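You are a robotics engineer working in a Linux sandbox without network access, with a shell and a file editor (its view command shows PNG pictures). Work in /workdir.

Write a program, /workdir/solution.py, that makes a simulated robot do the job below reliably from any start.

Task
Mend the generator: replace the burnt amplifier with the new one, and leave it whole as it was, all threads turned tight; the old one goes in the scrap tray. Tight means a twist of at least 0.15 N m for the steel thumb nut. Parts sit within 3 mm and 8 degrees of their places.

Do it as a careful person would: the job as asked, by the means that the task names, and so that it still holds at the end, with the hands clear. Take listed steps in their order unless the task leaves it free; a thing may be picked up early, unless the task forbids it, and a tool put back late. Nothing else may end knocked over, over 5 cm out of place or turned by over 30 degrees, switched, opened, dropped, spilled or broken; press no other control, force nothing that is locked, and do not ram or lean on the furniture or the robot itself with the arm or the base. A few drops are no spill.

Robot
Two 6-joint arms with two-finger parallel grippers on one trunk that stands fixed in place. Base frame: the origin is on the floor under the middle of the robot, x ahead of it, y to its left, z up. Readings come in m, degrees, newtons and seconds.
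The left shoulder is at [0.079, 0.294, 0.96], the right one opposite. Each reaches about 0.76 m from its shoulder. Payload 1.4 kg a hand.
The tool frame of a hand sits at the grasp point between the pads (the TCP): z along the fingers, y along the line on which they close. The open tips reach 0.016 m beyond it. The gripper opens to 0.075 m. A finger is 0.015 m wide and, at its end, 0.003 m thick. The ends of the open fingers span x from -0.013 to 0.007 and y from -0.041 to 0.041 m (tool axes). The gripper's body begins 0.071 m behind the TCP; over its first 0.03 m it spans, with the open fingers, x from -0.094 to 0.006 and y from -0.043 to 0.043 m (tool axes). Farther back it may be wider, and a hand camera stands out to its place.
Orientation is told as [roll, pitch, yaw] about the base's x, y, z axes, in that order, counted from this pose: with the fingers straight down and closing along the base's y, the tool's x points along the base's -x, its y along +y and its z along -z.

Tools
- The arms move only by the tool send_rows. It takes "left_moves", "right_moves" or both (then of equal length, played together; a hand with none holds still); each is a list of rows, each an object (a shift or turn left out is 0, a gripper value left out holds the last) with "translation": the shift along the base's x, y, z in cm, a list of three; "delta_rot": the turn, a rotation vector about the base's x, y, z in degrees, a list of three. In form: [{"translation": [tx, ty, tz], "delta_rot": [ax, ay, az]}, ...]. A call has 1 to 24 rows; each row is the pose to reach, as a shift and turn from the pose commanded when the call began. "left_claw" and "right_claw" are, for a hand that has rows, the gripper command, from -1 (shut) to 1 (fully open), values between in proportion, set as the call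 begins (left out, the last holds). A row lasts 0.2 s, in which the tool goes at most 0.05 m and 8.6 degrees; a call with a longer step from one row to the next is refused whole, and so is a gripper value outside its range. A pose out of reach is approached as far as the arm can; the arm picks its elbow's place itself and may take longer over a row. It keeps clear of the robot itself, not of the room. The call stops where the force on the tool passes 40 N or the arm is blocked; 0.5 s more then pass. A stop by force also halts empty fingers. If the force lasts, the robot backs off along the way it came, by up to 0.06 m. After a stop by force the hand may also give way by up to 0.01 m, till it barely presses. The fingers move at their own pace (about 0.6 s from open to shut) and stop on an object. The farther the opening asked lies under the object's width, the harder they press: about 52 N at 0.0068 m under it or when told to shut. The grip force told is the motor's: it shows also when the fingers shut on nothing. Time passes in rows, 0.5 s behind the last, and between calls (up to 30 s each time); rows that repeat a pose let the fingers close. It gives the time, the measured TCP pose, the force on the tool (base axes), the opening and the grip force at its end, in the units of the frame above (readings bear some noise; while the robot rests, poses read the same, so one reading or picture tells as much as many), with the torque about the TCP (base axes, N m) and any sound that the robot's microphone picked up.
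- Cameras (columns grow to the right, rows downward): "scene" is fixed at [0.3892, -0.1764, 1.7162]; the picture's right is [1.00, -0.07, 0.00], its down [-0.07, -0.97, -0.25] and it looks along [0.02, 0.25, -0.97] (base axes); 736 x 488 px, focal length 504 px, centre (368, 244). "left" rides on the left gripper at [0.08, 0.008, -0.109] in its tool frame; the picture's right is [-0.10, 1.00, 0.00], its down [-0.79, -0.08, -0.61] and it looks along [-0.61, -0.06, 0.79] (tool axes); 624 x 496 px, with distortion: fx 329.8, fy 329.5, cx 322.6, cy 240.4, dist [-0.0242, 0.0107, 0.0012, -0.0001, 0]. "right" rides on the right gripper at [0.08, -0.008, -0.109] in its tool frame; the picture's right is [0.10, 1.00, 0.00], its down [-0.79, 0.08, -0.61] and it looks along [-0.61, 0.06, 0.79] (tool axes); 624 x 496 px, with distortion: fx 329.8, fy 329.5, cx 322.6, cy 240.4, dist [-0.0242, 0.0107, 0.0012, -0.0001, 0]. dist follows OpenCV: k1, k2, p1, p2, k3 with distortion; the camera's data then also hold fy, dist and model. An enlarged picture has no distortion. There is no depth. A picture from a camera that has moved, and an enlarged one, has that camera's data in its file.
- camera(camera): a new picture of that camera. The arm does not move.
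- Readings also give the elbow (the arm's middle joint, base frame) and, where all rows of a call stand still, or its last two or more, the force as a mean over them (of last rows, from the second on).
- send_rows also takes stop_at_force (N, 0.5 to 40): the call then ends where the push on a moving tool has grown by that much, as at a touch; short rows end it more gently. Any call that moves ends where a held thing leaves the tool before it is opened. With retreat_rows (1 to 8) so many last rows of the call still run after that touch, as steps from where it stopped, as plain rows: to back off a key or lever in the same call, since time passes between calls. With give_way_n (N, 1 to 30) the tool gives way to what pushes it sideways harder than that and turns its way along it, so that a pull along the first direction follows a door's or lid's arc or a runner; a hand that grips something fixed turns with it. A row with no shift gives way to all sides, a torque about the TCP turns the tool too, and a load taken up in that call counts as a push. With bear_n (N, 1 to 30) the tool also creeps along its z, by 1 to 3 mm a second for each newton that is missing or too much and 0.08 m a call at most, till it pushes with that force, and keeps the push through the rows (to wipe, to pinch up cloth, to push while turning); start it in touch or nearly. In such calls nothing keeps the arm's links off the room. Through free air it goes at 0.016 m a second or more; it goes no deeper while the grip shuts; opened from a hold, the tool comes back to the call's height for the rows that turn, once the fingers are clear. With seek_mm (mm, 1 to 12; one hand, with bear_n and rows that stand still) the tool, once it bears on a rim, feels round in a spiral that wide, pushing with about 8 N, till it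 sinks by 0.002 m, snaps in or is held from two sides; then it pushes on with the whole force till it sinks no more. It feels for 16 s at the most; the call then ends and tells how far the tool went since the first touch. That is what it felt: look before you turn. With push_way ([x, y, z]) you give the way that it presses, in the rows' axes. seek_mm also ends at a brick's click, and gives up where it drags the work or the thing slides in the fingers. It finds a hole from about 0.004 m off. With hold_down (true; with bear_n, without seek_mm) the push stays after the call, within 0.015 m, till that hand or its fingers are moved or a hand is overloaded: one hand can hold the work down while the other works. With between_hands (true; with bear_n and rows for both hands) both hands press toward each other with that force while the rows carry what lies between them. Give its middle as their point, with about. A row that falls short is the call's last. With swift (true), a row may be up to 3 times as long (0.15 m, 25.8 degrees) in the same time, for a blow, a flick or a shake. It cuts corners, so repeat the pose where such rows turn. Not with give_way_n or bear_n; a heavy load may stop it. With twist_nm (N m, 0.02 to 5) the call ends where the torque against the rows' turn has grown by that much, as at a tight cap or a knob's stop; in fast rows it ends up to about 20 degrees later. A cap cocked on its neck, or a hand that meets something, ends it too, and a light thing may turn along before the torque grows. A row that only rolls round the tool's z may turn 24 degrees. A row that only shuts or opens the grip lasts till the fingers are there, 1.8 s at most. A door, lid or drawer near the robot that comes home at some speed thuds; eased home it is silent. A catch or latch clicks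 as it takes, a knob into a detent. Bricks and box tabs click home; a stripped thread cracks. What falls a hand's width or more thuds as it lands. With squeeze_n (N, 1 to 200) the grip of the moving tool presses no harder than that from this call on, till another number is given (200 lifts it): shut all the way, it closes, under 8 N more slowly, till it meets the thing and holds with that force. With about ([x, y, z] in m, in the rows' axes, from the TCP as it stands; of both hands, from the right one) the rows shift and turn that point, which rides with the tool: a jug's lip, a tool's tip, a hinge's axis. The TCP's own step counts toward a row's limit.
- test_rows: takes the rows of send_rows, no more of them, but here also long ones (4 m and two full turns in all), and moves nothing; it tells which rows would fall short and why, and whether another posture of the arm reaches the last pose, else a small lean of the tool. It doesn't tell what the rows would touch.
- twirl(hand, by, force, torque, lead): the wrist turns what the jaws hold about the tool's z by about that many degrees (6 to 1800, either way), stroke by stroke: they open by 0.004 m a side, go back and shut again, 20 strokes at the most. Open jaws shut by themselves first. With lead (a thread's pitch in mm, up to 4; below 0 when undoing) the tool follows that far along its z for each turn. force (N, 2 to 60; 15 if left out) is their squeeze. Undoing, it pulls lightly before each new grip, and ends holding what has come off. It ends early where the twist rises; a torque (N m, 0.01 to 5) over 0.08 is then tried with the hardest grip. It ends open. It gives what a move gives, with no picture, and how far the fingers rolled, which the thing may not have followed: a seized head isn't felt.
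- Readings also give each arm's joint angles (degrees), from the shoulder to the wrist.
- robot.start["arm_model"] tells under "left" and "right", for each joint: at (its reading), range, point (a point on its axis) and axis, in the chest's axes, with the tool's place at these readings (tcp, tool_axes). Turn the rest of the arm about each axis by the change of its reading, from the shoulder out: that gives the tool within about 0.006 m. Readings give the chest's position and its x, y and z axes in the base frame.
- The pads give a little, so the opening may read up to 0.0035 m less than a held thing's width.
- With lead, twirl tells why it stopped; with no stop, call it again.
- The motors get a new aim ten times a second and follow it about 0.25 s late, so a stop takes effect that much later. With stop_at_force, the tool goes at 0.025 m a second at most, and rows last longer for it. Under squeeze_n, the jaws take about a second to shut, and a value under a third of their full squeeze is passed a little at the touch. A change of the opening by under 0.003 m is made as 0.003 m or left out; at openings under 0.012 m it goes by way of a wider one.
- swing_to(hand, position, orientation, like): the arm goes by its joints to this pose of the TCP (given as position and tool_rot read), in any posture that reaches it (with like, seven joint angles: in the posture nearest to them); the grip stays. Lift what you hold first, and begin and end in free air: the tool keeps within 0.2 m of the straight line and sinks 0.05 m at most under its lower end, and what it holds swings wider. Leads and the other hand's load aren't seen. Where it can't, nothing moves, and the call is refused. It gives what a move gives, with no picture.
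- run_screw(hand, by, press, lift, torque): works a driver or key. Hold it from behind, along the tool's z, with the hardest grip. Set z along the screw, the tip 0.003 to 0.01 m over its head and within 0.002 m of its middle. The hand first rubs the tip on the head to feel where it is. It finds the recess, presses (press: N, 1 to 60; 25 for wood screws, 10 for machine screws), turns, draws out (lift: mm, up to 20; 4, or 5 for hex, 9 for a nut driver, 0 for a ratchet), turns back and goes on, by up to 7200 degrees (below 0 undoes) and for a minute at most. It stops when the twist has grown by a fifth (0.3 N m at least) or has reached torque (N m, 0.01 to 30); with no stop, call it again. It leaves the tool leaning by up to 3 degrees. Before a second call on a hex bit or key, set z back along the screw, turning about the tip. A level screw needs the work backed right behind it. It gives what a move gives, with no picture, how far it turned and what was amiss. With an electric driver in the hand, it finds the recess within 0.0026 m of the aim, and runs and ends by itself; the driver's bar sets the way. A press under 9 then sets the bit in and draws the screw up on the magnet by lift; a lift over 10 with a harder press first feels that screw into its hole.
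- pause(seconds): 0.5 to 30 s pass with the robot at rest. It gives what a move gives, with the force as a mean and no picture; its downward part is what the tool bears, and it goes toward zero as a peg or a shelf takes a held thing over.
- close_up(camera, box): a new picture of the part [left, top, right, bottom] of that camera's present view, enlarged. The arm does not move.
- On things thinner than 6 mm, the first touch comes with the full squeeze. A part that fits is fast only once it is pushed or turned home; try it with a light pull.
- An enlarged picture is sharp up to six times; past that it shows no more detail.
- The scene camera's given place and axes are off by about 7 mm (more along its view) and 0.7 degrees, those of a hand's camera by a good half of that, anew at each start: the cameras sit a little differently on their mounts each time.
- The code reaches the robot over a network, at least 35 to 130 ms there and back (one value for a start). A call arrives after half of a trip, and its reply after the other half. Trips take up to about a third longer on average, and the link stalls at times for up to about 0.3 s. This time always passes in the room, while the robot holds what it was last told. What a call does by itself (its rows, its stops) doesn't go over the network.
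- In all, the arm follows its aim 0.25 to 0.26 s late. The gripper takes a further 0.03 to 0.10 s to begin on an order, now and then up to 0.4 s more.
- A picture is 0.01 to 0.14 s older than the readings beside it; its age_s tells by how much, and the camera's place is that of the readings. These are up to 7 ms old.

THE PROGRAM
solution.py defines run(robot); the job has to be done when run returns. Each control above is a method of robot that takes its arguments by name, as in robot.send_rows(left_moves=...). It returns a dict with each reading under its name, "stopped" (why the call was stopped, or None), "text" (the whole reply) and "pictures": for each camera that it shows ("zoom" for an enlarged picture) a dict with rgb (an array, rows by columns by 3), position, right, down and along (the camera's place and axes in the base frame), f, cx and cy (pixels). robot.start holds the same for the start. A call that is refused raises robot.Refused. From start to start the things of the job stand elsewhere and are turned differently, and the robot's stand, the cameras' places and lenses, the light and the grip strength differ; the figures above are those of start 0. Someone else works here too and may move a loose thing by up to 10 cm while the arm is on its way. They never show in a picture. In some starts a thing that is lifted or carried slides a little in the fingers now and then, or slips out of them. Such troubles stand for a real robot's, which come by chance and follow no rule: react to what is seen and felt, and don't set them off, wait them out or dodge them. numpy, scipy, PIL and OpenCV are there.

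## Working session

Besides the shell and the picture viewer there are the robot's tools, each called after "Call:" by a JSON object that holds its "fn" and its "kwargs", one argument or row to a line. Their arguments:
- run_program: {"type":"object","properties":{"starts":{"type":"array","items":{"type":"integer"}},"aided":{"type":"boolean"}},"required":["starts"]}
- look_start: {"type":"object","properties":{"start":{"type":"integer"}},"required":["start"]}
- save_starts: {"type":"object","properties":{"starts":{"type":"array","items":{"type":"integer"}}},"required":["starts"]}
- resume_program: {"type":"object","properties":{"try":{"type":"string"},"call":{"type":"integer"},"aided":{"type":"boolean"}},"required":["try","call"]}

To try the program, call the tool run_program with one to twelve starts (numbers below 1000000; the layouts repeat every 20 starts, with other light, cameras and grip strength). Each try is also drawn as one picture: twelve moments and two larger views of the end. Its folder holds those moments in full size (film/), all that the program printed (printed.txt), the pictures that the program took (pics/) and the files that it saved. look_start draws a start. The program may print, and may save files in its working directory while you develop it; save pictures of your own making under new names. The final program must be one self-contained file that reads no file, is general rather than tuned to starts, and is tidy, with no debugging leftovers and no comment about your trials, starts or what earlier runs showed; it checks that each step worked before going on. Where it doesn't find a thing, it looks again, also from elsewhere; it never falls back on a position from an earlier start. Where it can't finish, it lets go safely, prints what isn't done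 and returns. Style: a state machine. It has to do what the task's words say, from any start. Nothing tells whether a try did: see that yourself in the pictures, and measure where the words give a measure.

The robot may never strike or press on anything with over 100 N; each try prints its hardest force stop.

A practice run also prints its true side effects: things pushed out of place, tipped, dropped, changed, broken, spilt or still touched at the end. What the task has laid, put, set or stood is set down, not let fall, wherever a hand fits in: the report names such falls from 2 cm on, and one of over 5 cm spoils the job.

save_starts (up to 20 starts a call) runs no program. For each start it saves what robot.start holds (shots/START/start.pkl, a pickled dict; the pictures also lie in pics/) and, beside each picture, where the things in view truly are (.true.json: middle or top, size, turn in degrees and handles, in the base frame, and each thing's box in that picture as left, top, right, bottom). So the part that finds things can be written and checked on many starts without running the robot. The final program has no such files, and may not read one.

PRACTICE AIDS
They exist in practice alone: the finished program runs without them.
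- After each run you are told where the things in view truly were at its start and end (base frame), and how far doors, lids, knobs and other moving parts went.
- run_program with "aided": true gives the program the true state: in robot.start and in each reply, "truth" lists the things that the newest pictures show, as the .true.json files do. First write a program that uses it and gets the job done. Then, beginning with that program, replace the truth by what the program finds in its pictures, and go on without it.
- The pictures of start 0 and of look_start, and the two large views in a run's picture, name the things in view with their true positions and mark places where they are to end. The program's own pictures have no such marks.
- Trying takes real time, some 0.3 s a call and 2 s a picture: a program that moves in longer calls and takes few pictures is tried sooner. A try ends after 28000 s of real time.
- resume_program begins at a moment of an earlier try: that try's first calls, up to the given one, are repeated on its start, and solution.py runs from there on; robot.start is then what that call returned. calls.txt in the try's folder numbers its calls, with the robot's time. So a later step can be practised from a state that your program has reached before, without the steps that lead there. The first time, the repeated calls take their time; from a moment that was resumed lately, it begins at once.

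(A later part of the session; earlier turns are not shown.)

```bash
cd /workdir && cat src/a_geometry.py src/b_shapes.py
```

```text
"""Mends the tone generator: opens it, swaps the burnt amplifier for the new one and closes it.

Lengths are in mm, angles in degrees, poses are 4 x 4 matrices. The world frame has the axes of
the robot's base and z = 0 on the work mat. The origin of a thing is the middle of its underside.
"""
import re
from collections import Counter
from contextlib import suppress
from copy import copy
from dataclasses import dataclass, replace
from enum import Enum
from functools import partial
from itertools import combinations, product
from typing import Callable

import cv2
import numpy as np
from scipy.spatial.transform import Rotation

MAT_LEVEL = 746.0           # nominal height of the bench; the hand cameras measure the true one
TRAVEL_HEIGHT = 105.0       # of the grasp point: hand and load pass over everything on the mat
TIP = 16.0                  # the fingertips reach this far beyond the grasp point
UP = np.array([0.0, 0.0, 1.0])
FINGERS_DOWN = np.diag([-1.0, 1.0, -1.0])


class Trouble(Exception):
    """A step did not work out and may be tried again."""


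# ---------------------------------------------------------------------------------- geometry

def turn(vector):
    """Rotation matrices of rotation vectors."""
    vector = np.asarray(vector, float)
    axes = Rotation.from_rotvec(vector.reshape(-1, 3), degrees=True).as_matrix()
    return axes.reshape(vector.shape[:-1] + (3, 3))


def turn_of(axes):
    """Rotation vectors of rotation matrices."""
    vector = Rotation.from_matrix(axes.reshape(-1, 3, 3)).as_rotvec(degrees=True)
    return vector.reshape(axes.shape[:-1])


def frame(place=(0, 0, 0), axes=np.eye(3)):
    place, axes = np.asarray(place, float), np.asarray(axes, float)
    pose = np.zeros(np.broadcast_shapes(place.shape[:-1], axes.shape[:-2]) + (4, 4))
    pose[..., :3, :3], pose[..., :3, 3], pose[..., 3, 3] = axes, place, 1
    return pose


def square_axes(columns):
    u, _, v = np.linalg.svd(np.column_stack(columns))
    return u @ v


def level(place, yaw=0.0):
    return frame(place, turn(np.multiply.outer(yaw, UP)))


def hand_down(place, yaw=0.0):
    return level(place, yaw) @ frame(axes=FINGERS_DOWN)


def raised(pose, by):
    return frame(np.multiply.outer(by, UP)) @ pose


def aloft(pose):
    return raised(pose, np.maximum(TRAVEL_HEIGHT - pose[..., 2, 3], 0))


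def yaw_of(pose):
    """Turn about the vertical, for a level thing as for a hand that points down."""
    return np.degrees(np.arctan2(-pose[..., 0, 1], pose[..., 1, 1]))


def lean_of(pose):
    """How far the z axis is from the vertical."""
    return np.degrees(np.arccos(np.clip(abs(pose[..., 2, 2]), 0, 1)))


def on_mat(pose):
    return level(pose[:3, 3] * (1, 1, 0), yaw_of(pose))


def nudge(change):
    """The pose made of three shifts and a rotation vector."""
    return frame(change[..., :3], turn(change[..., 3:]))


def gap(to, start):
    """Shift and rotation vector, in world axes, from one pose to another."""
    axes = to[..., :3, :3] @ np.swapaxes(start[..., :3, :3], -1, -2)
    return np.concatenate([to[..., :3, 3] - start[..., :3, 3], turn_of(axes)], -1)


def moved(pose, change):
    return frame(pose[..., :3, 3] + change[..., :3], turn(change[..., 3:]) @ pose[..., :3, :3])


def carry(pose, points):
    """Points given in the frame of a pose, in the frame that the pose is given in."""
    return np.asarray(points, float) @ np.swapaxes(pose[..., :3, :3], -1, -2) + pose[..., None, :3, 3]


def box_corners(size):
    return np.array([[x / 2, y / 2, z] for z in (0, 1)
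                     for x, y in ((-1, -1), (1, -1), (1, 1), (-1, 1))]) * size


invert = np.linalg.inv
length = np.linalg.norm


# ------------------------------------------------------------------------------------ shapes
# An edge is a row of point, outward normal, tangent and the mix of red, green and blue that
# falls when the edge is crossed outwards (zeros: any change of colour).

TEAL, YELLOW, RED, ORANGE = (-1, .6, .4), (.5, .5, -1), (1, -1, 0), (1, 0, -1)
LIGHT, DARK, ANY = (1 / 3,) * 3, (-1 / 3,) * 3, (0, 0, 0)

KNOB_SEATS = [(-30, -28, 40), (30, -28, 40)]
NUT_SEATS = [(-58, 28, 39), (58, 28, 39)]
COVER_SEAT = (0, 0, 36)
AMPLIFIER_SEAT = (0, 16, 12.8)
BOSS = (0, 13)              # the speaker on the cover, by which the cover is held
THREAD_PITCH, THREAD_LENGTH = 0.8, 5.0
TRAY_FLOOR = 4.0


def edge_rows(points, normals, tangents, colour):
    return np.hstack(np.broadcast_arrays(points, normals, tangents, np.array(colour, float)))


def line(start, end, normal, colour, count):
    run = np.subtract(end, start, dtype=float)
    points = start + np.outer((np.arange(count) + .5) / count, run)
    return edge_rows(points, np.array(normal, float), run / length(run), colour)


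def ring(centre, radius, colour, count):
    angle = np.arange(count) * 2 * np.pi / count
    normals = np.column_stack([np.cos(angle), np.sin(angle), 0 * angle])
    return edge_rows(centre + radius * normals, normals, np.cross(UP, normals), colour)


def rectangle(sides, top, colour, spacing, corner=0.0, eye=None, foot=None):
    """Four edges. With an eye, the outline of a box: the walls that face it end at the foot."""
    rows = []
    for normal in np.array([[1, 0, 0], [0, 1, 0], [-1, 0, 0], [0, -1, 0]]):
        out = abs(normal[:2]) @ sides / 2
        half = sum(sides) / 2 - out - corner
        middle = normal * out + UP * (foot if eye is not None and eye @ normal > out else top)
        along = np.cross(UP, normal) * half
        rows.append(line(middle - along, middle + along, normal, colour, int(2 * half / spacing) + 1))
    return np.vstack(rows)


def shifted(rows, place):
    return np.hstack([rows[:, :3] + place, rows[:, 3:]])


def knob_outline(eye):
    return ring((0, 0, 16.3), 8.1, YELLOW, 24)


def nut_outline(eye):
    return np.vstack([ring((0, 0, 14), 12.25, ANY, 50), ring((0, 0, 14), 2.8, DARK, 12)])


def cover_outline(eye):
    return rectangle((150, 104), 3, TEAL, 4, corner=4, eye=eye, foot=1.2)


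def case_outline(eye):
    return np.vstack([rectangle((150, 104), 36, LIGHT, 5, corner=6),
                      rectangle((144, 98), 36, DARK, 5, corner=3)])


def amplifier_outline(eye, board=RED):
    rows = [line((x + .76 * s, -11, 21), (x + .76 * s, 11, 21), (s, 0, 0), LIGHT, 4)
            for x in np.linspace(-11.23, 11.23, 7) for s in (-1, 1)]
    low = np.vstack([rectangle((40, 26), 9.2, board, 2, corner=2)]
                    + [ring((x, 0, 17.2), 3.18, ANY, 16) for x in (-16, 16)])
    sight = (eye - low[:, :3]) / (eye[2] - low[:, 2:3])
    behind_sink = [abs(low[:, :2] + sight[:, :2] * share * (21 - low[:, 2:3])).max(1) < 12.5
                   for share in (.3, .6, 1)]
    return np.vstack(rows + [low[~np.any(behind_sink, 0)]])


def tray_outline(eye):
    return rectangle((96, 86), 24, ORANGE, 4, corner=8, eye=eye, foot=0)


def finger_outline(opening):
    rows = []
    for s in (-1, 1):
        tip, heel, blade, outer_tip, knuckle, root = np.array([
            [5.57, 0, 16], [-5.45, 0, 16], [-24.38, 0, -7.4], [6.23, 2.54, 16], [7.2, 6.86, -12.5],
            [7.2, 24.04, -53.4]]) * (1, s, 1) + (0, s * opening / 2, 0)
        for a, b, normal, count, margin in (
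                (tip, heel, (0, -s, 0), 10, .1), (heel, blade, (0, -s, 0), 16, .06),
                (outer_tip, knuckle, (0, s, 0), 20, .08), (knuckle, root, (0, s, 0), 16, .13),
                (tip, outer_tip, UP, 4, .25)):
            rows.append(line(a + margin * (b - a), b - margin * (b - a), normal, DARK, count))
    return np.vstack(rows)


def hand_solids(opening):
    """Corners of convex pieces that hold the two fingers and the gripper's body (tool frame)."""
    blade = np.array([[6, 0, 16], [6, 3, 16], [-6, 0, 16], [-6, 3, 16], [7, 7, -12], [7, 0, -12],
                      [-25, 0, -7], [-25, 6, -7]])
    root = np.array([[7, 7, -12], [7, 0, -12], [-25, 0, -7], [-25, 6, -7], [7, 25, -53], [7, 0, -70],
                     [7, 25, -70], [-50, 0, -43], [-50, 20, -43]])
    body = np.array([[x, y, z] for x in (-94, 8) for y in (-58, 58) for z in (-60, -95)])
    return [(piece + (0, opening / 2, 0)) * (1, s, 1) for piece in (blade, root) for s in (-1, 1)] + [body]


def hand_points(opening):
    """Points all over the fingers, the gripper's body and the camera (tool frame)."""
    camera = box_corners((44, 60, 44)) + (80, 0, -131)
    return np.array([a + share * (b - a) for solid in (*hand_solids(opening), camera)
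                     for a, b in combinations(solid, 2) for share in (0, 1 / 3, 2 / 3, 1)])


@dataclass
class Kind:
    """How one kind of thing looks, is held and goes into its seat."""
    size: tuple
    period: float           # the turn after which it looks the same; 0 if it is round
    outline: Callable       # eye -> edges, for the exact pose
    patches: np.ndarray     # edges whose two sides are compared in the coarse search
    span: float             # the distance of these two sides from the edge
    reach: float = 3.0      # how far from a guess its edges are looked for
    rough: float = 0.25     # how far its true edges may lie from the outline
    aliases: tuple = ((0, 0, 0),)   # shifts and turns by which a coarse search may be misled
    likeness: float = 0.55      # the share of its edges that must match when it is searched for
    hold: tuple = (0, 0, 0)     # where the grasp point goes
    width: float = 0.0          # between the fingers
    entry: float = 0.0          # the height over its seat at which it meets its studs or sockets
    play: float = 1.0           # how far aside it may be there and still slide in
    lead: float = 3.0           # how much deeper than that a light push takes it if it has found them
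    rest: float = 0.0           # the height over its seat down to which it can be pushed
    push: float = 0.0           # N that take it there
    snaps: bool = False         # whether it is a push fit

    @property
    def opening(self):
        return self.width + 18


AMPLIFIER_ENDS = np.vstack(
    [line((20 * s, -10, 9), (20 * s, 10, 9), (s, 0, 0), RED, 4) for s in (-1, 1)]
    + [line((14 * s, 13 * t, 9), (19 * s, 13 * t, 9), (0, t, 0), RED, 2) for s in (-1, 1) for t in (-1, 1)]
    + [line((12.5 * s, 6 * t, 9), (12.5 * s, 12 * t, 9), (-s, 0, 0), RED, 1) for s in (-1, 1) for t in (-1, 1)])
COVER_PATCHES = np.vstack([rectangle((150, 104), 3, TEAL, 14, corner=8), ring((*BOSS, 17), 21, np.negative(TEAL), 16)])
NUT_PATCHES = np.vstack([ring((0, 0, 14), 12.3, ANY, 16), ring((0, 0, 14), 2.8, DARK, 6)])
CASE_PATCHES = np.vstack([rectangle(sides, 36, DARK, 12) for sides in ((144, 98), (139, 93))])

KNOB = Kind((22, 22, 16.3), 0, knob_outline, ring((0, 0, 16.3), 8.1, YELLOW, 12), 3,
            hold=(0, 0, 19), width=20.5, entry=11, push=16, snaps=True)
NUT = Kind((25, 25, 14), 0, nut_outline, NUT_PATCHES, 2, rough=0.5,
           hold=(0, 0, 19), width=23.8, entry=12, rest=THREAD_LENGTH, push=3)
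COVER = Kind((150, 104, 17), 360, cover_outline, COVER_PATCHES, 7, reach=6,
             hold=(*BOSS, 22), width=46.8, entry=15, play=1.5, push=3)
NEW_AMPLIFIER = Kind((40, 26, 21), 180, amplifier_outline, AMPLIFIER_ENDS, 3, reach=1.5,
                     aliases=tuple((x, 0, 0) for x in (0, -2, 2, -4, 4)),
                     hold=(0, 0, 26.5), width=23.5, entry=6.4, play=0.8, lead=0.6, push=17, snaps=True)
BURNT_AMPLIFIER = replace(NEW_AMPLIFIER, outline=partial(amplifier_outline, board=DARK),
                          patches=rectangle((42, 28), 10, DARK, 6), span=5)
OPEN_CASE = Kind((150, 104, 57), 180, case_outline, CASE_PATCHES, 4, reach=8, hold=(*BOSS, 58), width=46.8)
TRAY = Kind((96, 86, 24), 180, tray_outline, rectangle((96, 86), 12, ORANGE, 12, corner=8), 10,
            reach=8, rough=1, aliases=tuple(product((0, -9, 9), (0, -9, 9), (0, 90))), likeness=0.8)
```

```bash
cd /workdir && cat src/c_vision.py src/d_arm.py
```

```text
# ------------------------------------------------------------------------------------ vision

class Picture:
    """A picture, the pose of its camera and the pixels that the hand hides."""

    def __init__(self, data):
        self.image = cv2.GaussianBlur(np.asarray(data["rgb"], np.float32), (0, 0), 0.7)
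        self.size = np.array(self.image.shape[1::-1])
        self.focal = np.array([data["f"], data.get("fy", data["f"])])
        self.centre = np.array([data["cx"], data["cy"]]) - 0.5
        self.distortion = data.get("dist", np.zeros(5))
        self.pose = frame(1000 * np.array(data["position"]) - MAT_LEVEL * UP,
                          square_axes([data["right"], data["down"], data["along"]]))
        self.hidden = np.zeros(self.image.shape[:2], np.uint8)

    def pixels(self, points):
        """Where points of the world lie in the picture."""
        local = (points - self.pose[:3, 3]) @ self.pose[:3, :3]
        x, y = np.moveaxis(local[..., :2] / np.maximum(local[..., 2:], 1), -1, 0)
        k1, k2, p1, p2, k3 = self.distortion
        r2 = np.minimum(x * x + y * y, 2.5)
        scale = 1 + r2 * (k1 + r2 * (k2 + r2 * k3))
        bent = np.stack([x * scale + 2 * p1 * x * y + p2 * (r2 + 2 * x * x),
                         y * scale + p1 * (r2 + 2 * y * y) + 2 * p2 * x * y], -1)
        return np.clip(bent * self.focal + self.centre, -2e4, 2e4)

    def box_round(self, points, margin):
        """The part of the picture, in its own proportions, that holds the points."""
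        pixels = self.pixels(points)
        low, high = pixels.min(0) - margin, pixels.max(0) + margin
        half = self.size / 2 * np.clip(((high - low) / self.size).max(), 1 / 6, 1)
        middle = np.clip((low + high) / 2, half, self.size - half)
        return [int(round(v)) for v in (*(middle - half), *(middle + half))]

    def hide(self, solid):
        hull = cv2.convexHull(np.round(self.pixels(solid)).astype(np.int32))
        cv2.fillConvexPoly(self.hidden, hull, 1)
        cv2.polylines(self.hidden, [hull], True, 1, 5)

    def shows(self, pixels):
        inside = ((pixels > 3) & (pixels < self.size - 4)).all(-1)
        column, row = np.moveaxis(np.clip(np.round(pixels).astype(int), 0, self.size - 1), -1, 0)
        return inside & (self.hidden[row, column] == 0)

    def colours(self, pixels):
        x, y = np.moveaxis(pixels.astype(np.float32), -1, 0)
        return cv2.remap(self.image, x, y, cv2.INTER_LINEAR, borderMode=cv2.BORDER_REPLICATE)

    def squarely(self, points):
        """Logarithms of the colours at a grid of points; NaN where they are not in view."""
        pixels = self.pixels(points)
        return np.where(self.shows(pixels)[..., None], np.log(self.colours(pixels) + 6), np.nan)


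def grid(cells, step):
    """Level points round the origin, indexed by y and x."""
    offsets = np.arange(-cells, cells + 1) * float(step)
    return np.stack([*np.meshgrid(offsets, offsets), np.zeros((len(offsets),) * 2)], -1)


def search(picture, patches, span, around, radius, yaws, allowed=None):
    """Slides and turns a shape in the plane of a pose; gives the best score and the pose for it."""
    step = span / 2
    cells = int(radius / step)
    border = int((length(patches[:, :2], axis=1).max() + span) / step) + 2
    planes = {z: picture.squarely(carry(around, grid(cells + border, step) + z * UP)) for z in set(patches[:, 2])}
    layers = {key: planes[key[0]] @ np.float32(key[1:]) if any(key[1:]) else planes[key[0]]
              for key in {(row[2], *row[9:]) for row in patches}}
    places = grid(cells, step)
    barred = 0 if allowed is None else 2.0 * ~allowed(carry(around, places))
    best = (-np.inf, around)
    for yaw in yaws:
        sides = [np.round((patches[:, :3] + s * span * patches[:, 3:6]) @ turn(yaw * UP).T / step)
                 .astype(int)[:, :2] + border for s in (-1, 1)]
        total = np.zeros(places.shape[:2], np.float32)
        for row, *pair in zip(patches, *sides):
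            inner, outer = (layers[(row[2], *row[9:])][y:y + len(places), x:x + len(places)] for x, y in pair)
            contrast = inner - outer if row[9:].any() else length(inner - outer, axis=2)
            total += np.nan_to_num(np.tanh(2.5 * contrast), copy=False)
        total = total / len(patches) - barred
        cell = np.unravel_index(total.argmax(), total.shape)
        if total[cell] > best[0]:
            best = (total[cell], around @ level(places[cell], yaw))
    return best


def trace_edges(picture, pose, edges, reach):
    """For each edge of a shape: the best match across it, that direction, and whether one was found."""
    pixels, ahead, outside = (picture.pixels(carry(pose, edges[:, :3] + 0.1 * way))
                              for way in (0, edges[:, 6:9], edges[:, 3:6]))
    along = (ahead - pixels) / (length(ahead - pixels, axis=1, keepdims=True) + 1e-9)
    across = along[:, ::-1] * (1, -1)
    across *= np.sign((across * (outside - pixels)).sum(1, keepdims=True))
    offsets = np.arange(-reach - 2, reach + 2.01, 0.5)
    samples = pixels[:, None] + offsets[:, None] * across[:, None]
    profile = sum(picture.colours(samples + side * along[:, None]) for side in (-1.5, 0, 1.5)) / 3
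    fall, offsets = profile[:, :-4] - profile[:, 4:], offsets[2:-2]
    strength = np.where(edges[:, 9:].any(1)[:, None], (fall * edges[:, None, 9:]).sum(2),
                        length(fall, axis=2) / 1.7)
    peak = (strength >= np.roll(strength, 1, 1)) & (strength > np.roll(strength, -1, 1))
    merit = (peak * strength * np.exp(-0.5 * (offsets / reach) ** 2))[:, 2:-2]
    best, each = merit.argmax(1) + 2, np.arange(len(edges))
    before, top, after = (strength[each, best + k] for k in (-2, 0, 2))
    offset = offsets[best] + np.clip(0.5 * (before - after) / np.minimum(before - 2 * top + after, -1e-6), -1, 1)
    matches = pixels + offset[:, None] * across
    return matches, across, (merit.max(1) > 4) & picture.shows(matches)


@dataclass
class Fit:
    pose: np.ndarray
    matched: float          # share of the edges in view that lie on an edge of the picture
    seen: float             # share of the edges that are in view

    @property
    def good(self):
        return self.matched > 0.55 and self.seen > 0.25


def fit(picture, outline, guess, reach, doubt, rough=0.25):
    """Fits a shape to the picture's edges.

    reach: how far (mm) its edges may lie from the guess. doubt: how far each of the three shifts
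    and three turns, in the shape's own axes, is expected to be off.
    """
    scale = picture.focal[0] / length(picture.pose[:3, 3] - guess[:3, 3])
    grain = max(1.0, rough * scale)
    prior = np.diag(1 / np.square(np.array(doubt, float)))
    change, pose = np.zeros(6), guess
    trials = np.vstack([np.zeros(6), 1e-3 * np.eye(6)])
    for span in np.geomspace(max(reach * scale, 2 * grain), 2 * grain, 6):
        edges = outline(carry(invert(pose), picture.pose[None, :3, 3])[0])
        matches, across, found = trace_edges(picture, pose, edges, span)
        for sharpness in (2, 3, 4, 5):
            pixels = picture.pixels(carry(guess @ nudge(change + trials), edges[:, :3]))
            misses = ((pixels - matches) * across).sum(2)
            slopes = (misses[1:] - misses[0]) / 1e-3
            weights = found / (1 + (misses[0] / max(0.6 * grain, span / sharpness)) ** 2) ** 2 / grain ** 2
            change = change - np.linalg.solve((slopes * weights) @ slopes.T + prior,
                                              slopes @ (weights * misses[0]) + prior @ change)
        pose = guess @ nudge(change)
    in_view = picture.shows(pixels[0])
    return Fit(pose, (found & in_view & (abs(misses[0]) < grain)).sum() / max(in_view.sum(), 1), in_view.mean())


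# --------------------------------------------------------------------------------------- arm

class Arm:
    """One soft arm, with a model of where its hand truly is that its camera keeps up to date."""

    JOINTS = [0, 1, 3, 4, 5, 6]
    FRICTION = np.array([.3, .9, -.75, .55, .45, .5])       # the lag at which each joint sticks
    STIFFNESS = np.radians([80, 80, 80, 10, 10, 10])        # N m for a degree
    # Offsets of the joints, of the arm's foot and of the tool: first doubt, and drift per look.
    DOUBT = np.array([1, 1, 1, 3, 2, 2, 25, 25, 12, .6, .6, 3, 2, 1, 3, .3, .3, .3])
    DRIFT = np.array([.03] * 6 + [.3, .3, .1, .01, .01, .03] + [0] * 6)
    WRIST = [(-44, 0, -110), (-44, 0, -200)]                # in the tool frame
    BODY = 255.0                # the wrist stays beyond this x, clear of the robot's body
    NEAREST = 190.0             # that the grasp point comes to the arm's foot

    def __init__(self, robot, side):
        self.robot, self.side = robot, side
        start, model = robot.start, robot.start["arm_model"][side]
        chest = frame(1000 * np.array(start["chest position"]) - MAT_LEVEL * UP, square_axes(start["chest axes"]))
        self.pivots = carry(chest, 1000 * np.array(model["point"])[self.JOINTS])
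        axes = np.array(model["axis"])[self.JOINTS] @ chest[:3, :3].T
        self.axes = axes / length(axes, axis=1, keepdims=True)
        self.zero = np.array(model["at"])[self.JOINTS]
        self.tool = chest @ frame(1000 * np.array(model["tcp"]), square_axes(model["tool_axes"]))
        self.limits = np.array(model["range"])[self.JOINTS].T
        self.foot = self.pivots[0, :2]
        self.take_reading(start)
        self.command = self.read                    # as the robot counts it
        self.sag = np.zeros(6)                      # of the reading from the command
        self.mount = invert(self.read) @ Picture(start["pictures"][side]).pose
        self.mount_checked = False
        self.offsets = np.zeros(18)
        self.covariance = np.diag(self.DOUBT ** 2)
        self.remainder = np.eye(4)                  # what the offsets left of the last look
        self.looks = 0
        self.held = None
        self.whole_view = None
        self.heard = set()
        self.refused = []                           # goals that the arm turned out not to reach

    def take_reading(self, reply):
        value = lambda name: np.array(reply[f"{self.side}_{name}"], float)
        axes = Rotation.from_euler("xyz", value("tool_rot"), degrees=True).as_matrix() @ FINGERS_DOWN
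        self.read = frame(1000 * value("position") - MAT_LEVEL * UP, axes)
        self.joints = value("joint angles")[self.JOINTS]
        self.opening = 1000 * float(value("opening"))
        self.force, self.torque = value("contact_force"), value("moment")

    # ---- kinematics, for any number of postures at once

    def chain(self, joints):
        """The tool's pose, and its change (shift, turn) for a degree of each joint."""
        link, pivots, axes = np.eye(4), [], []
        for k, (pivot, axis) in enumerate(zip(self.pivots, self.axes)):
            spin = turn((joints[..., k, None] - self.zero[k]) * axis)
            link = link @ frame(pivot - spin @ pivot, spin)
            pivots.append(link[..., :3, :3] @ pivot + link[..., :3, 3])
            axes.append(link[..., :3, :3] @ axis)
        tool, pivots, axes = link @ self.tool, np.stack(pivots, -2), np.stack(axes, -2)
        return tool, np.concatenate([np.radians(np.cross(axes, tool[..., None, :3, 3] - pivots)), axes], -1)

    def posture(self, poses):
        """Joint angles for poses, and how far each is from the end of the arm's range."""
        bearing = self.bearing(poses[..., :3, 3])
        roll = (yaw_of(poses) - bearing + 180) % 360 - 180
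        joints = np.stack(np.broadcast_arrays(bearing * self.axes[0, 2], 45.0, 85.0, 45.0, 90.0,
                                              roll * np.sign(self.axes[5, 2])), -1)
        weight = np.array([1, 1, 1, 3, 3, 3])
        for _ in range(14):
            tool, slopes = self.chain(joints)
            slopes, miss = slopes * weight, gap(poses, tool) * weight
            step = np.linalg.solve(slopes @ np.swapaxes(slopes, -1, -2) + 0.01 * np.eye(6),
                                   slopes @ miss[..., None])[..., 0]
            joints = joints + step * 25 / np.maximum(abs(step).max(-1, keepdims=True), 25)
            joints[..., 2] = np.maximum(joints[..., 2], 10)
        room = np.minimum(joints - self.limits[0], self.limits[1] - joints) - (0, 0, 22, 0, 0, 5)
        return joints, np.where(length(miss, axis=-1) < 1, room.min(-1), -90)

    def truly(self, read, joints, offsets):
        slopes = self.chain(joints + offsets[..., :6] / 2)[1]
        bent = moved(read, (offsets[..., None, :6] @ slopes)[..., 0, :])
        return nudge(offsets[..., 6:12]) @ bent @ nudge(offsets[..., 12:])

    @property
    def pose(self):
        """Where the hand truly is."""
        return self.remainder @ self.truly(self.read, self.joints, self.offsets)

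    def reading_at(self, poses, rounds=3):
        """What the arm reads when the hand truly is at the poses."""
        read = poses
        for _ in range(rounds):
            joints = self.posture(read)[0]
            read = read @ invert(self.remainder @ self.truly(read, joints, self.offsets)) @ poses
        return read

    def reach(self, poses):
        """Degrees to spare in the joints, at the poses and over them; and the turn of the wrist."""
        read = self.reading_at(np.array([poses, aloft(poses)]), 1)
        joints, room = self.posture(read)
        barred = length(poses[..., :2, 3] - self.foot, axis=-1) < self.NEAREST
        barred |= carry(read[0], self.WRIST)[..., 0].min(-1) < self.BODY
        for miss in (gap(read[0], goal) for goal in self.refused):
            barred |= (length(miss[..., :2], axis=-1) < 25) & (length(miss[..., 3:], axis=-1) < 20)
        return np.where(barred, -90, room.min(0)), joints[0, ..., 5]

    def bearing(self, places):
        out = places[..., :2] - self.foot
        return np.degrees(np.arctan2(out[..., 1], out[..., 0]))

    def learn(self, seen):
        """Takes in a pose of the hand that its camera measured (an iterated Kalman step)."""
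        covariance, before = self.covariance + np.diag(self.DRIFT ** 2), self.offsets
        noise = np.diag(np.square([.8, .8, .8, .25, .25, .25]))
        trials = np.vstack([np.zeros(18), 1e-3 * np.eye(18)])
        for _ in range(3):
            misses = gap(self.truly(self.read, self.joints, self.offsets + trials), seen)
            slopes = (misses[1:] - misses[0]).T / 1e-3
            gain = covariance @ slopes.T @ invert(slopes @ covariance @ slopes.T + noise)
            self.offsets = before + gain @ (slopes @ (self.offsets - before) - misses[0])
        self.covariance = covariance - gain @ slopes @ covariance
        self.remainder = seen @ invert(self.truly(self.read, self.joints, self.offsets))
        self.looks += 1

    # ---- camera

    def picture(self, around=None):
        """A picture from the hand's camera; with points of the world, an enlarged one of these."""
        if around is None:
            picture = self.whole_view = Picture(self.robot.camera(camera=self.side)["pictures"][self.side])
        else:
            self.whole_view.pose = self.pose @ self.mount
            box = self.whole_view.box_round(around, 12)
            picture = Picture(self.robot.close_up(camera=self.side, box=box)["pictures"]["zoom"])
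        if not self.mount_checked:
            picture.pose = self.mount
            fingers = fit(picture, lambda eye: finger_outline(self.opening), np.eye(4), 9, [10] * 3 + [.25] * 3)
            if not fingers.good:
                raise Trouble(f"the {self.side} camera does not show the fingers clearly")
            self.mount, self.mount_checked = invert(fingers.pose) @ self.mount, True
        picture.pose = self.pose @ self.mount
        for solid in hand_solids(self.opening):
            picture.hide(carry(self.pose, solid))
        return picture

    # ---- motion

    def send(self, commands, opening=None, **options):
        """Plays commands. Tells whether a stop on twist ended them; any other stop is trouble."""
        pace = 3 if options.get("swift") else 1
        commands = self.relieved(np.array(commands))
        commands = [row for start, end in zip([self.command, *commands], commands)
                    for row in self.straight(start, end, 48 * pace, 8.4 * pace)]
        for first in range(0, len(commands), 24):
            part = np.array(commands[first:first + 24])
            rows = [{"translation": list(row[:3] / 10), "delta_rot": list(row[3:])}
                    for row in gap(part, self.command)]
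            call = {f"{self.side}_moves": rows, **options}
            if opening is not None and first == 0:
                call[f"{self.side}_claw"] = float(np.clip(opening / 37.5 - 1, -1, 1))
            reply = self.robot.send_rows(**call)
            self.take_reading(reply)
            self.heard.update(re.findall(r"\w+", " ".join(re.findall(r"heard:(.*)", reply["text"]))))
            short = re.search(r"out of reach.*?row (\d+)", reply["text"])
            if short and not reply["stopped"]:
                self.command = [self.command, *part][int(short[1]) - 1]
                self.refused.append(commands[-1])
                raise Trouble(f"the {self.side} arm does not reach that far")
            self.command = self.read if reply["stopped"] else part[-1]
            if reply["stopped"] and "twist_nm" in options and self.holding:
                return True
            if reply["stopped"]:
                raise Trouble(f"the {self.side} arm stopped: {reply['stopped']}")
        return False

    def relieved(self, commands):
        """The commands, leant outwards where the wrist could not bend far enough for them."""
        leans = np.arange(0, 30, 0.5)
        for k in np.flatnonzero(self.posture(commands)[1] < 0):
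            axis = turn(self.bearing(commands[k, :3, 3]) * UP) @ (0, -1, 0)
            trials = moved(commands[k], np.outer(leans, (0, 0, 0, *axis)))
            commands[k] = trials[(self.posture(trials)[1] > 0).argmax()]
        return commands

    def aim(self, poses, force=0.0):
        """Commands under which the hand rests at the poses, bearing down with that force."""
        read = self.reading_at(poses)
        slopes = self.chain(self.posture(read)[0])[1]
        lag = -np.asarray(force)[..., None] * np.degrees(slopes[..., 2]) / 1000 / self.STIFFNESS
        return moved(read, self.sag + (lag[..., None, :] @ slopes)[..., 0, :])

    def straight(self, start, end, step, angle=8.0):
        change = gap(end, start)
        count = int(max(length(change[:3]) / step, length(change[3:]) / angle)) + 1
        return list(moved(start, np.outer(np.arange(1, count + 1) / count, change)))

    def shaken(self, commands, amounts):
        """Commands with a to and fro in each joint that frees it from its friction."""
        swing = self.FRICTION @ self.chain(self.posture(commands[-1])[0])[1]
        return list(moved(np.array(commands), np.outer(amounts, swing)))

    def ending(self, command, calm):
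        amounts = (0, 2, -1.8, 1.6, -1.4, 1.2, -1, .7, 0) if calm else (0,)
        return self.shaken([command] * len(amounts), amounts)

    def go(self, pose, step=25.0, force=0.0):
        """Straight to a pose."""
        rows = self.straight(self.command, self.aim(pose, force), step)
        self.send(rows + rows[-1:])

    def travel(self, pose, calm=False, opening=None):
        """Up to a safe height, across by the joints, and straight down to a pose."""
        rows, goal = [self.command], self.aim(pose)
        if self.pose[2, 3] < TRAVEL_HEIGHT - 5:
            rows += self.straight(self.command, self.aim(aloft(self.pose)), 25)
        ends = np.array([rows[-1], self.aim(aloft(pose))])
        path = self.chain(np.linspace(*self.posture(ends)[0], 201))[0]
        path = moved(path, np.linspace(*gap(ends, path[[0, -1]]), 201))
        path[:, 2, 3] = np.maximum(path[:, 2, 3], ends[:, 2, 3].min())
        steps, pace = gap(path[1:], path[:-1]), 36 if self.held is None else 20
        effort = np.cumsum(np.maximum(length(steps[:, :3], axis=1) / pace, length(steps[:, 3:], axis=1) / 7.4))
        rows += list(path[1:][np.searchsorted(effort, np.linspace(0, effort[-1], int(effort[-1]) + 2)[1:])])
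        rows += [rows[-1]] + self.straight(rows[-1], goal, 25)
        self.send(rows[1:] + self.ending(goal, calm), opening)

    def ease(self, pose, step=3.0, force=None):
        """Slowly and exactly to a pose close by; gives the miss.

        With a force the hand is meant to bear on something there. In free air the miss corrects
        later aims.
        """
        rows = self.straight(self.command, self.aim(pose, force or 0), step, 3)
        fading = [-1.6, 1.45, -1.3, 1.15, -1, .85, -.6, 0]
        amounts = [1.6 * (-1) ** k for k in range(len(rows))][::-1] + fading
        self.send(self.shaken(rows + rows[-1:] * len(fading), amounts))
        if force is None:
            self.sag += np.clip(gap(self.command, self.read) - self.sag, -8, 8) * (.5, .5, .4, .4, .4, .4)
        return pose[:3, 3] - self.pose[:3, 3]

    def settle(self, pose, within=1.2):
        for _ in range(3):
            if length(self.ease(pose) * (1, 1, .6)) < within:
                break

    def shoulder_stroke(self):
        """Shift and turn of the hand for each degree by which the shoulder alone lowers it."""
        slope = self.chain(self.joints)[1][1]
        return -np.sign(slope[2]) * slope

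    def grip(self, opening, squeeze=200):
        self.send([self.command], opening, squeeze_n=squeeze)

    @property
    def holding(self):
        return self.held is not None and abs(self.opening - self.held.kind.width) < 3

    def rolling(self, pose, by, step, rise=0.0):
        """Poses that turn the hand about the vertical through its grasp point."""
        shares = np.linspace(0, 1, int(np.ceil(abs(by) / step)) + 1)[1:]
        return moved(pose, np.outer(shares, (0, 0, rise, 0, 0, by)))
```

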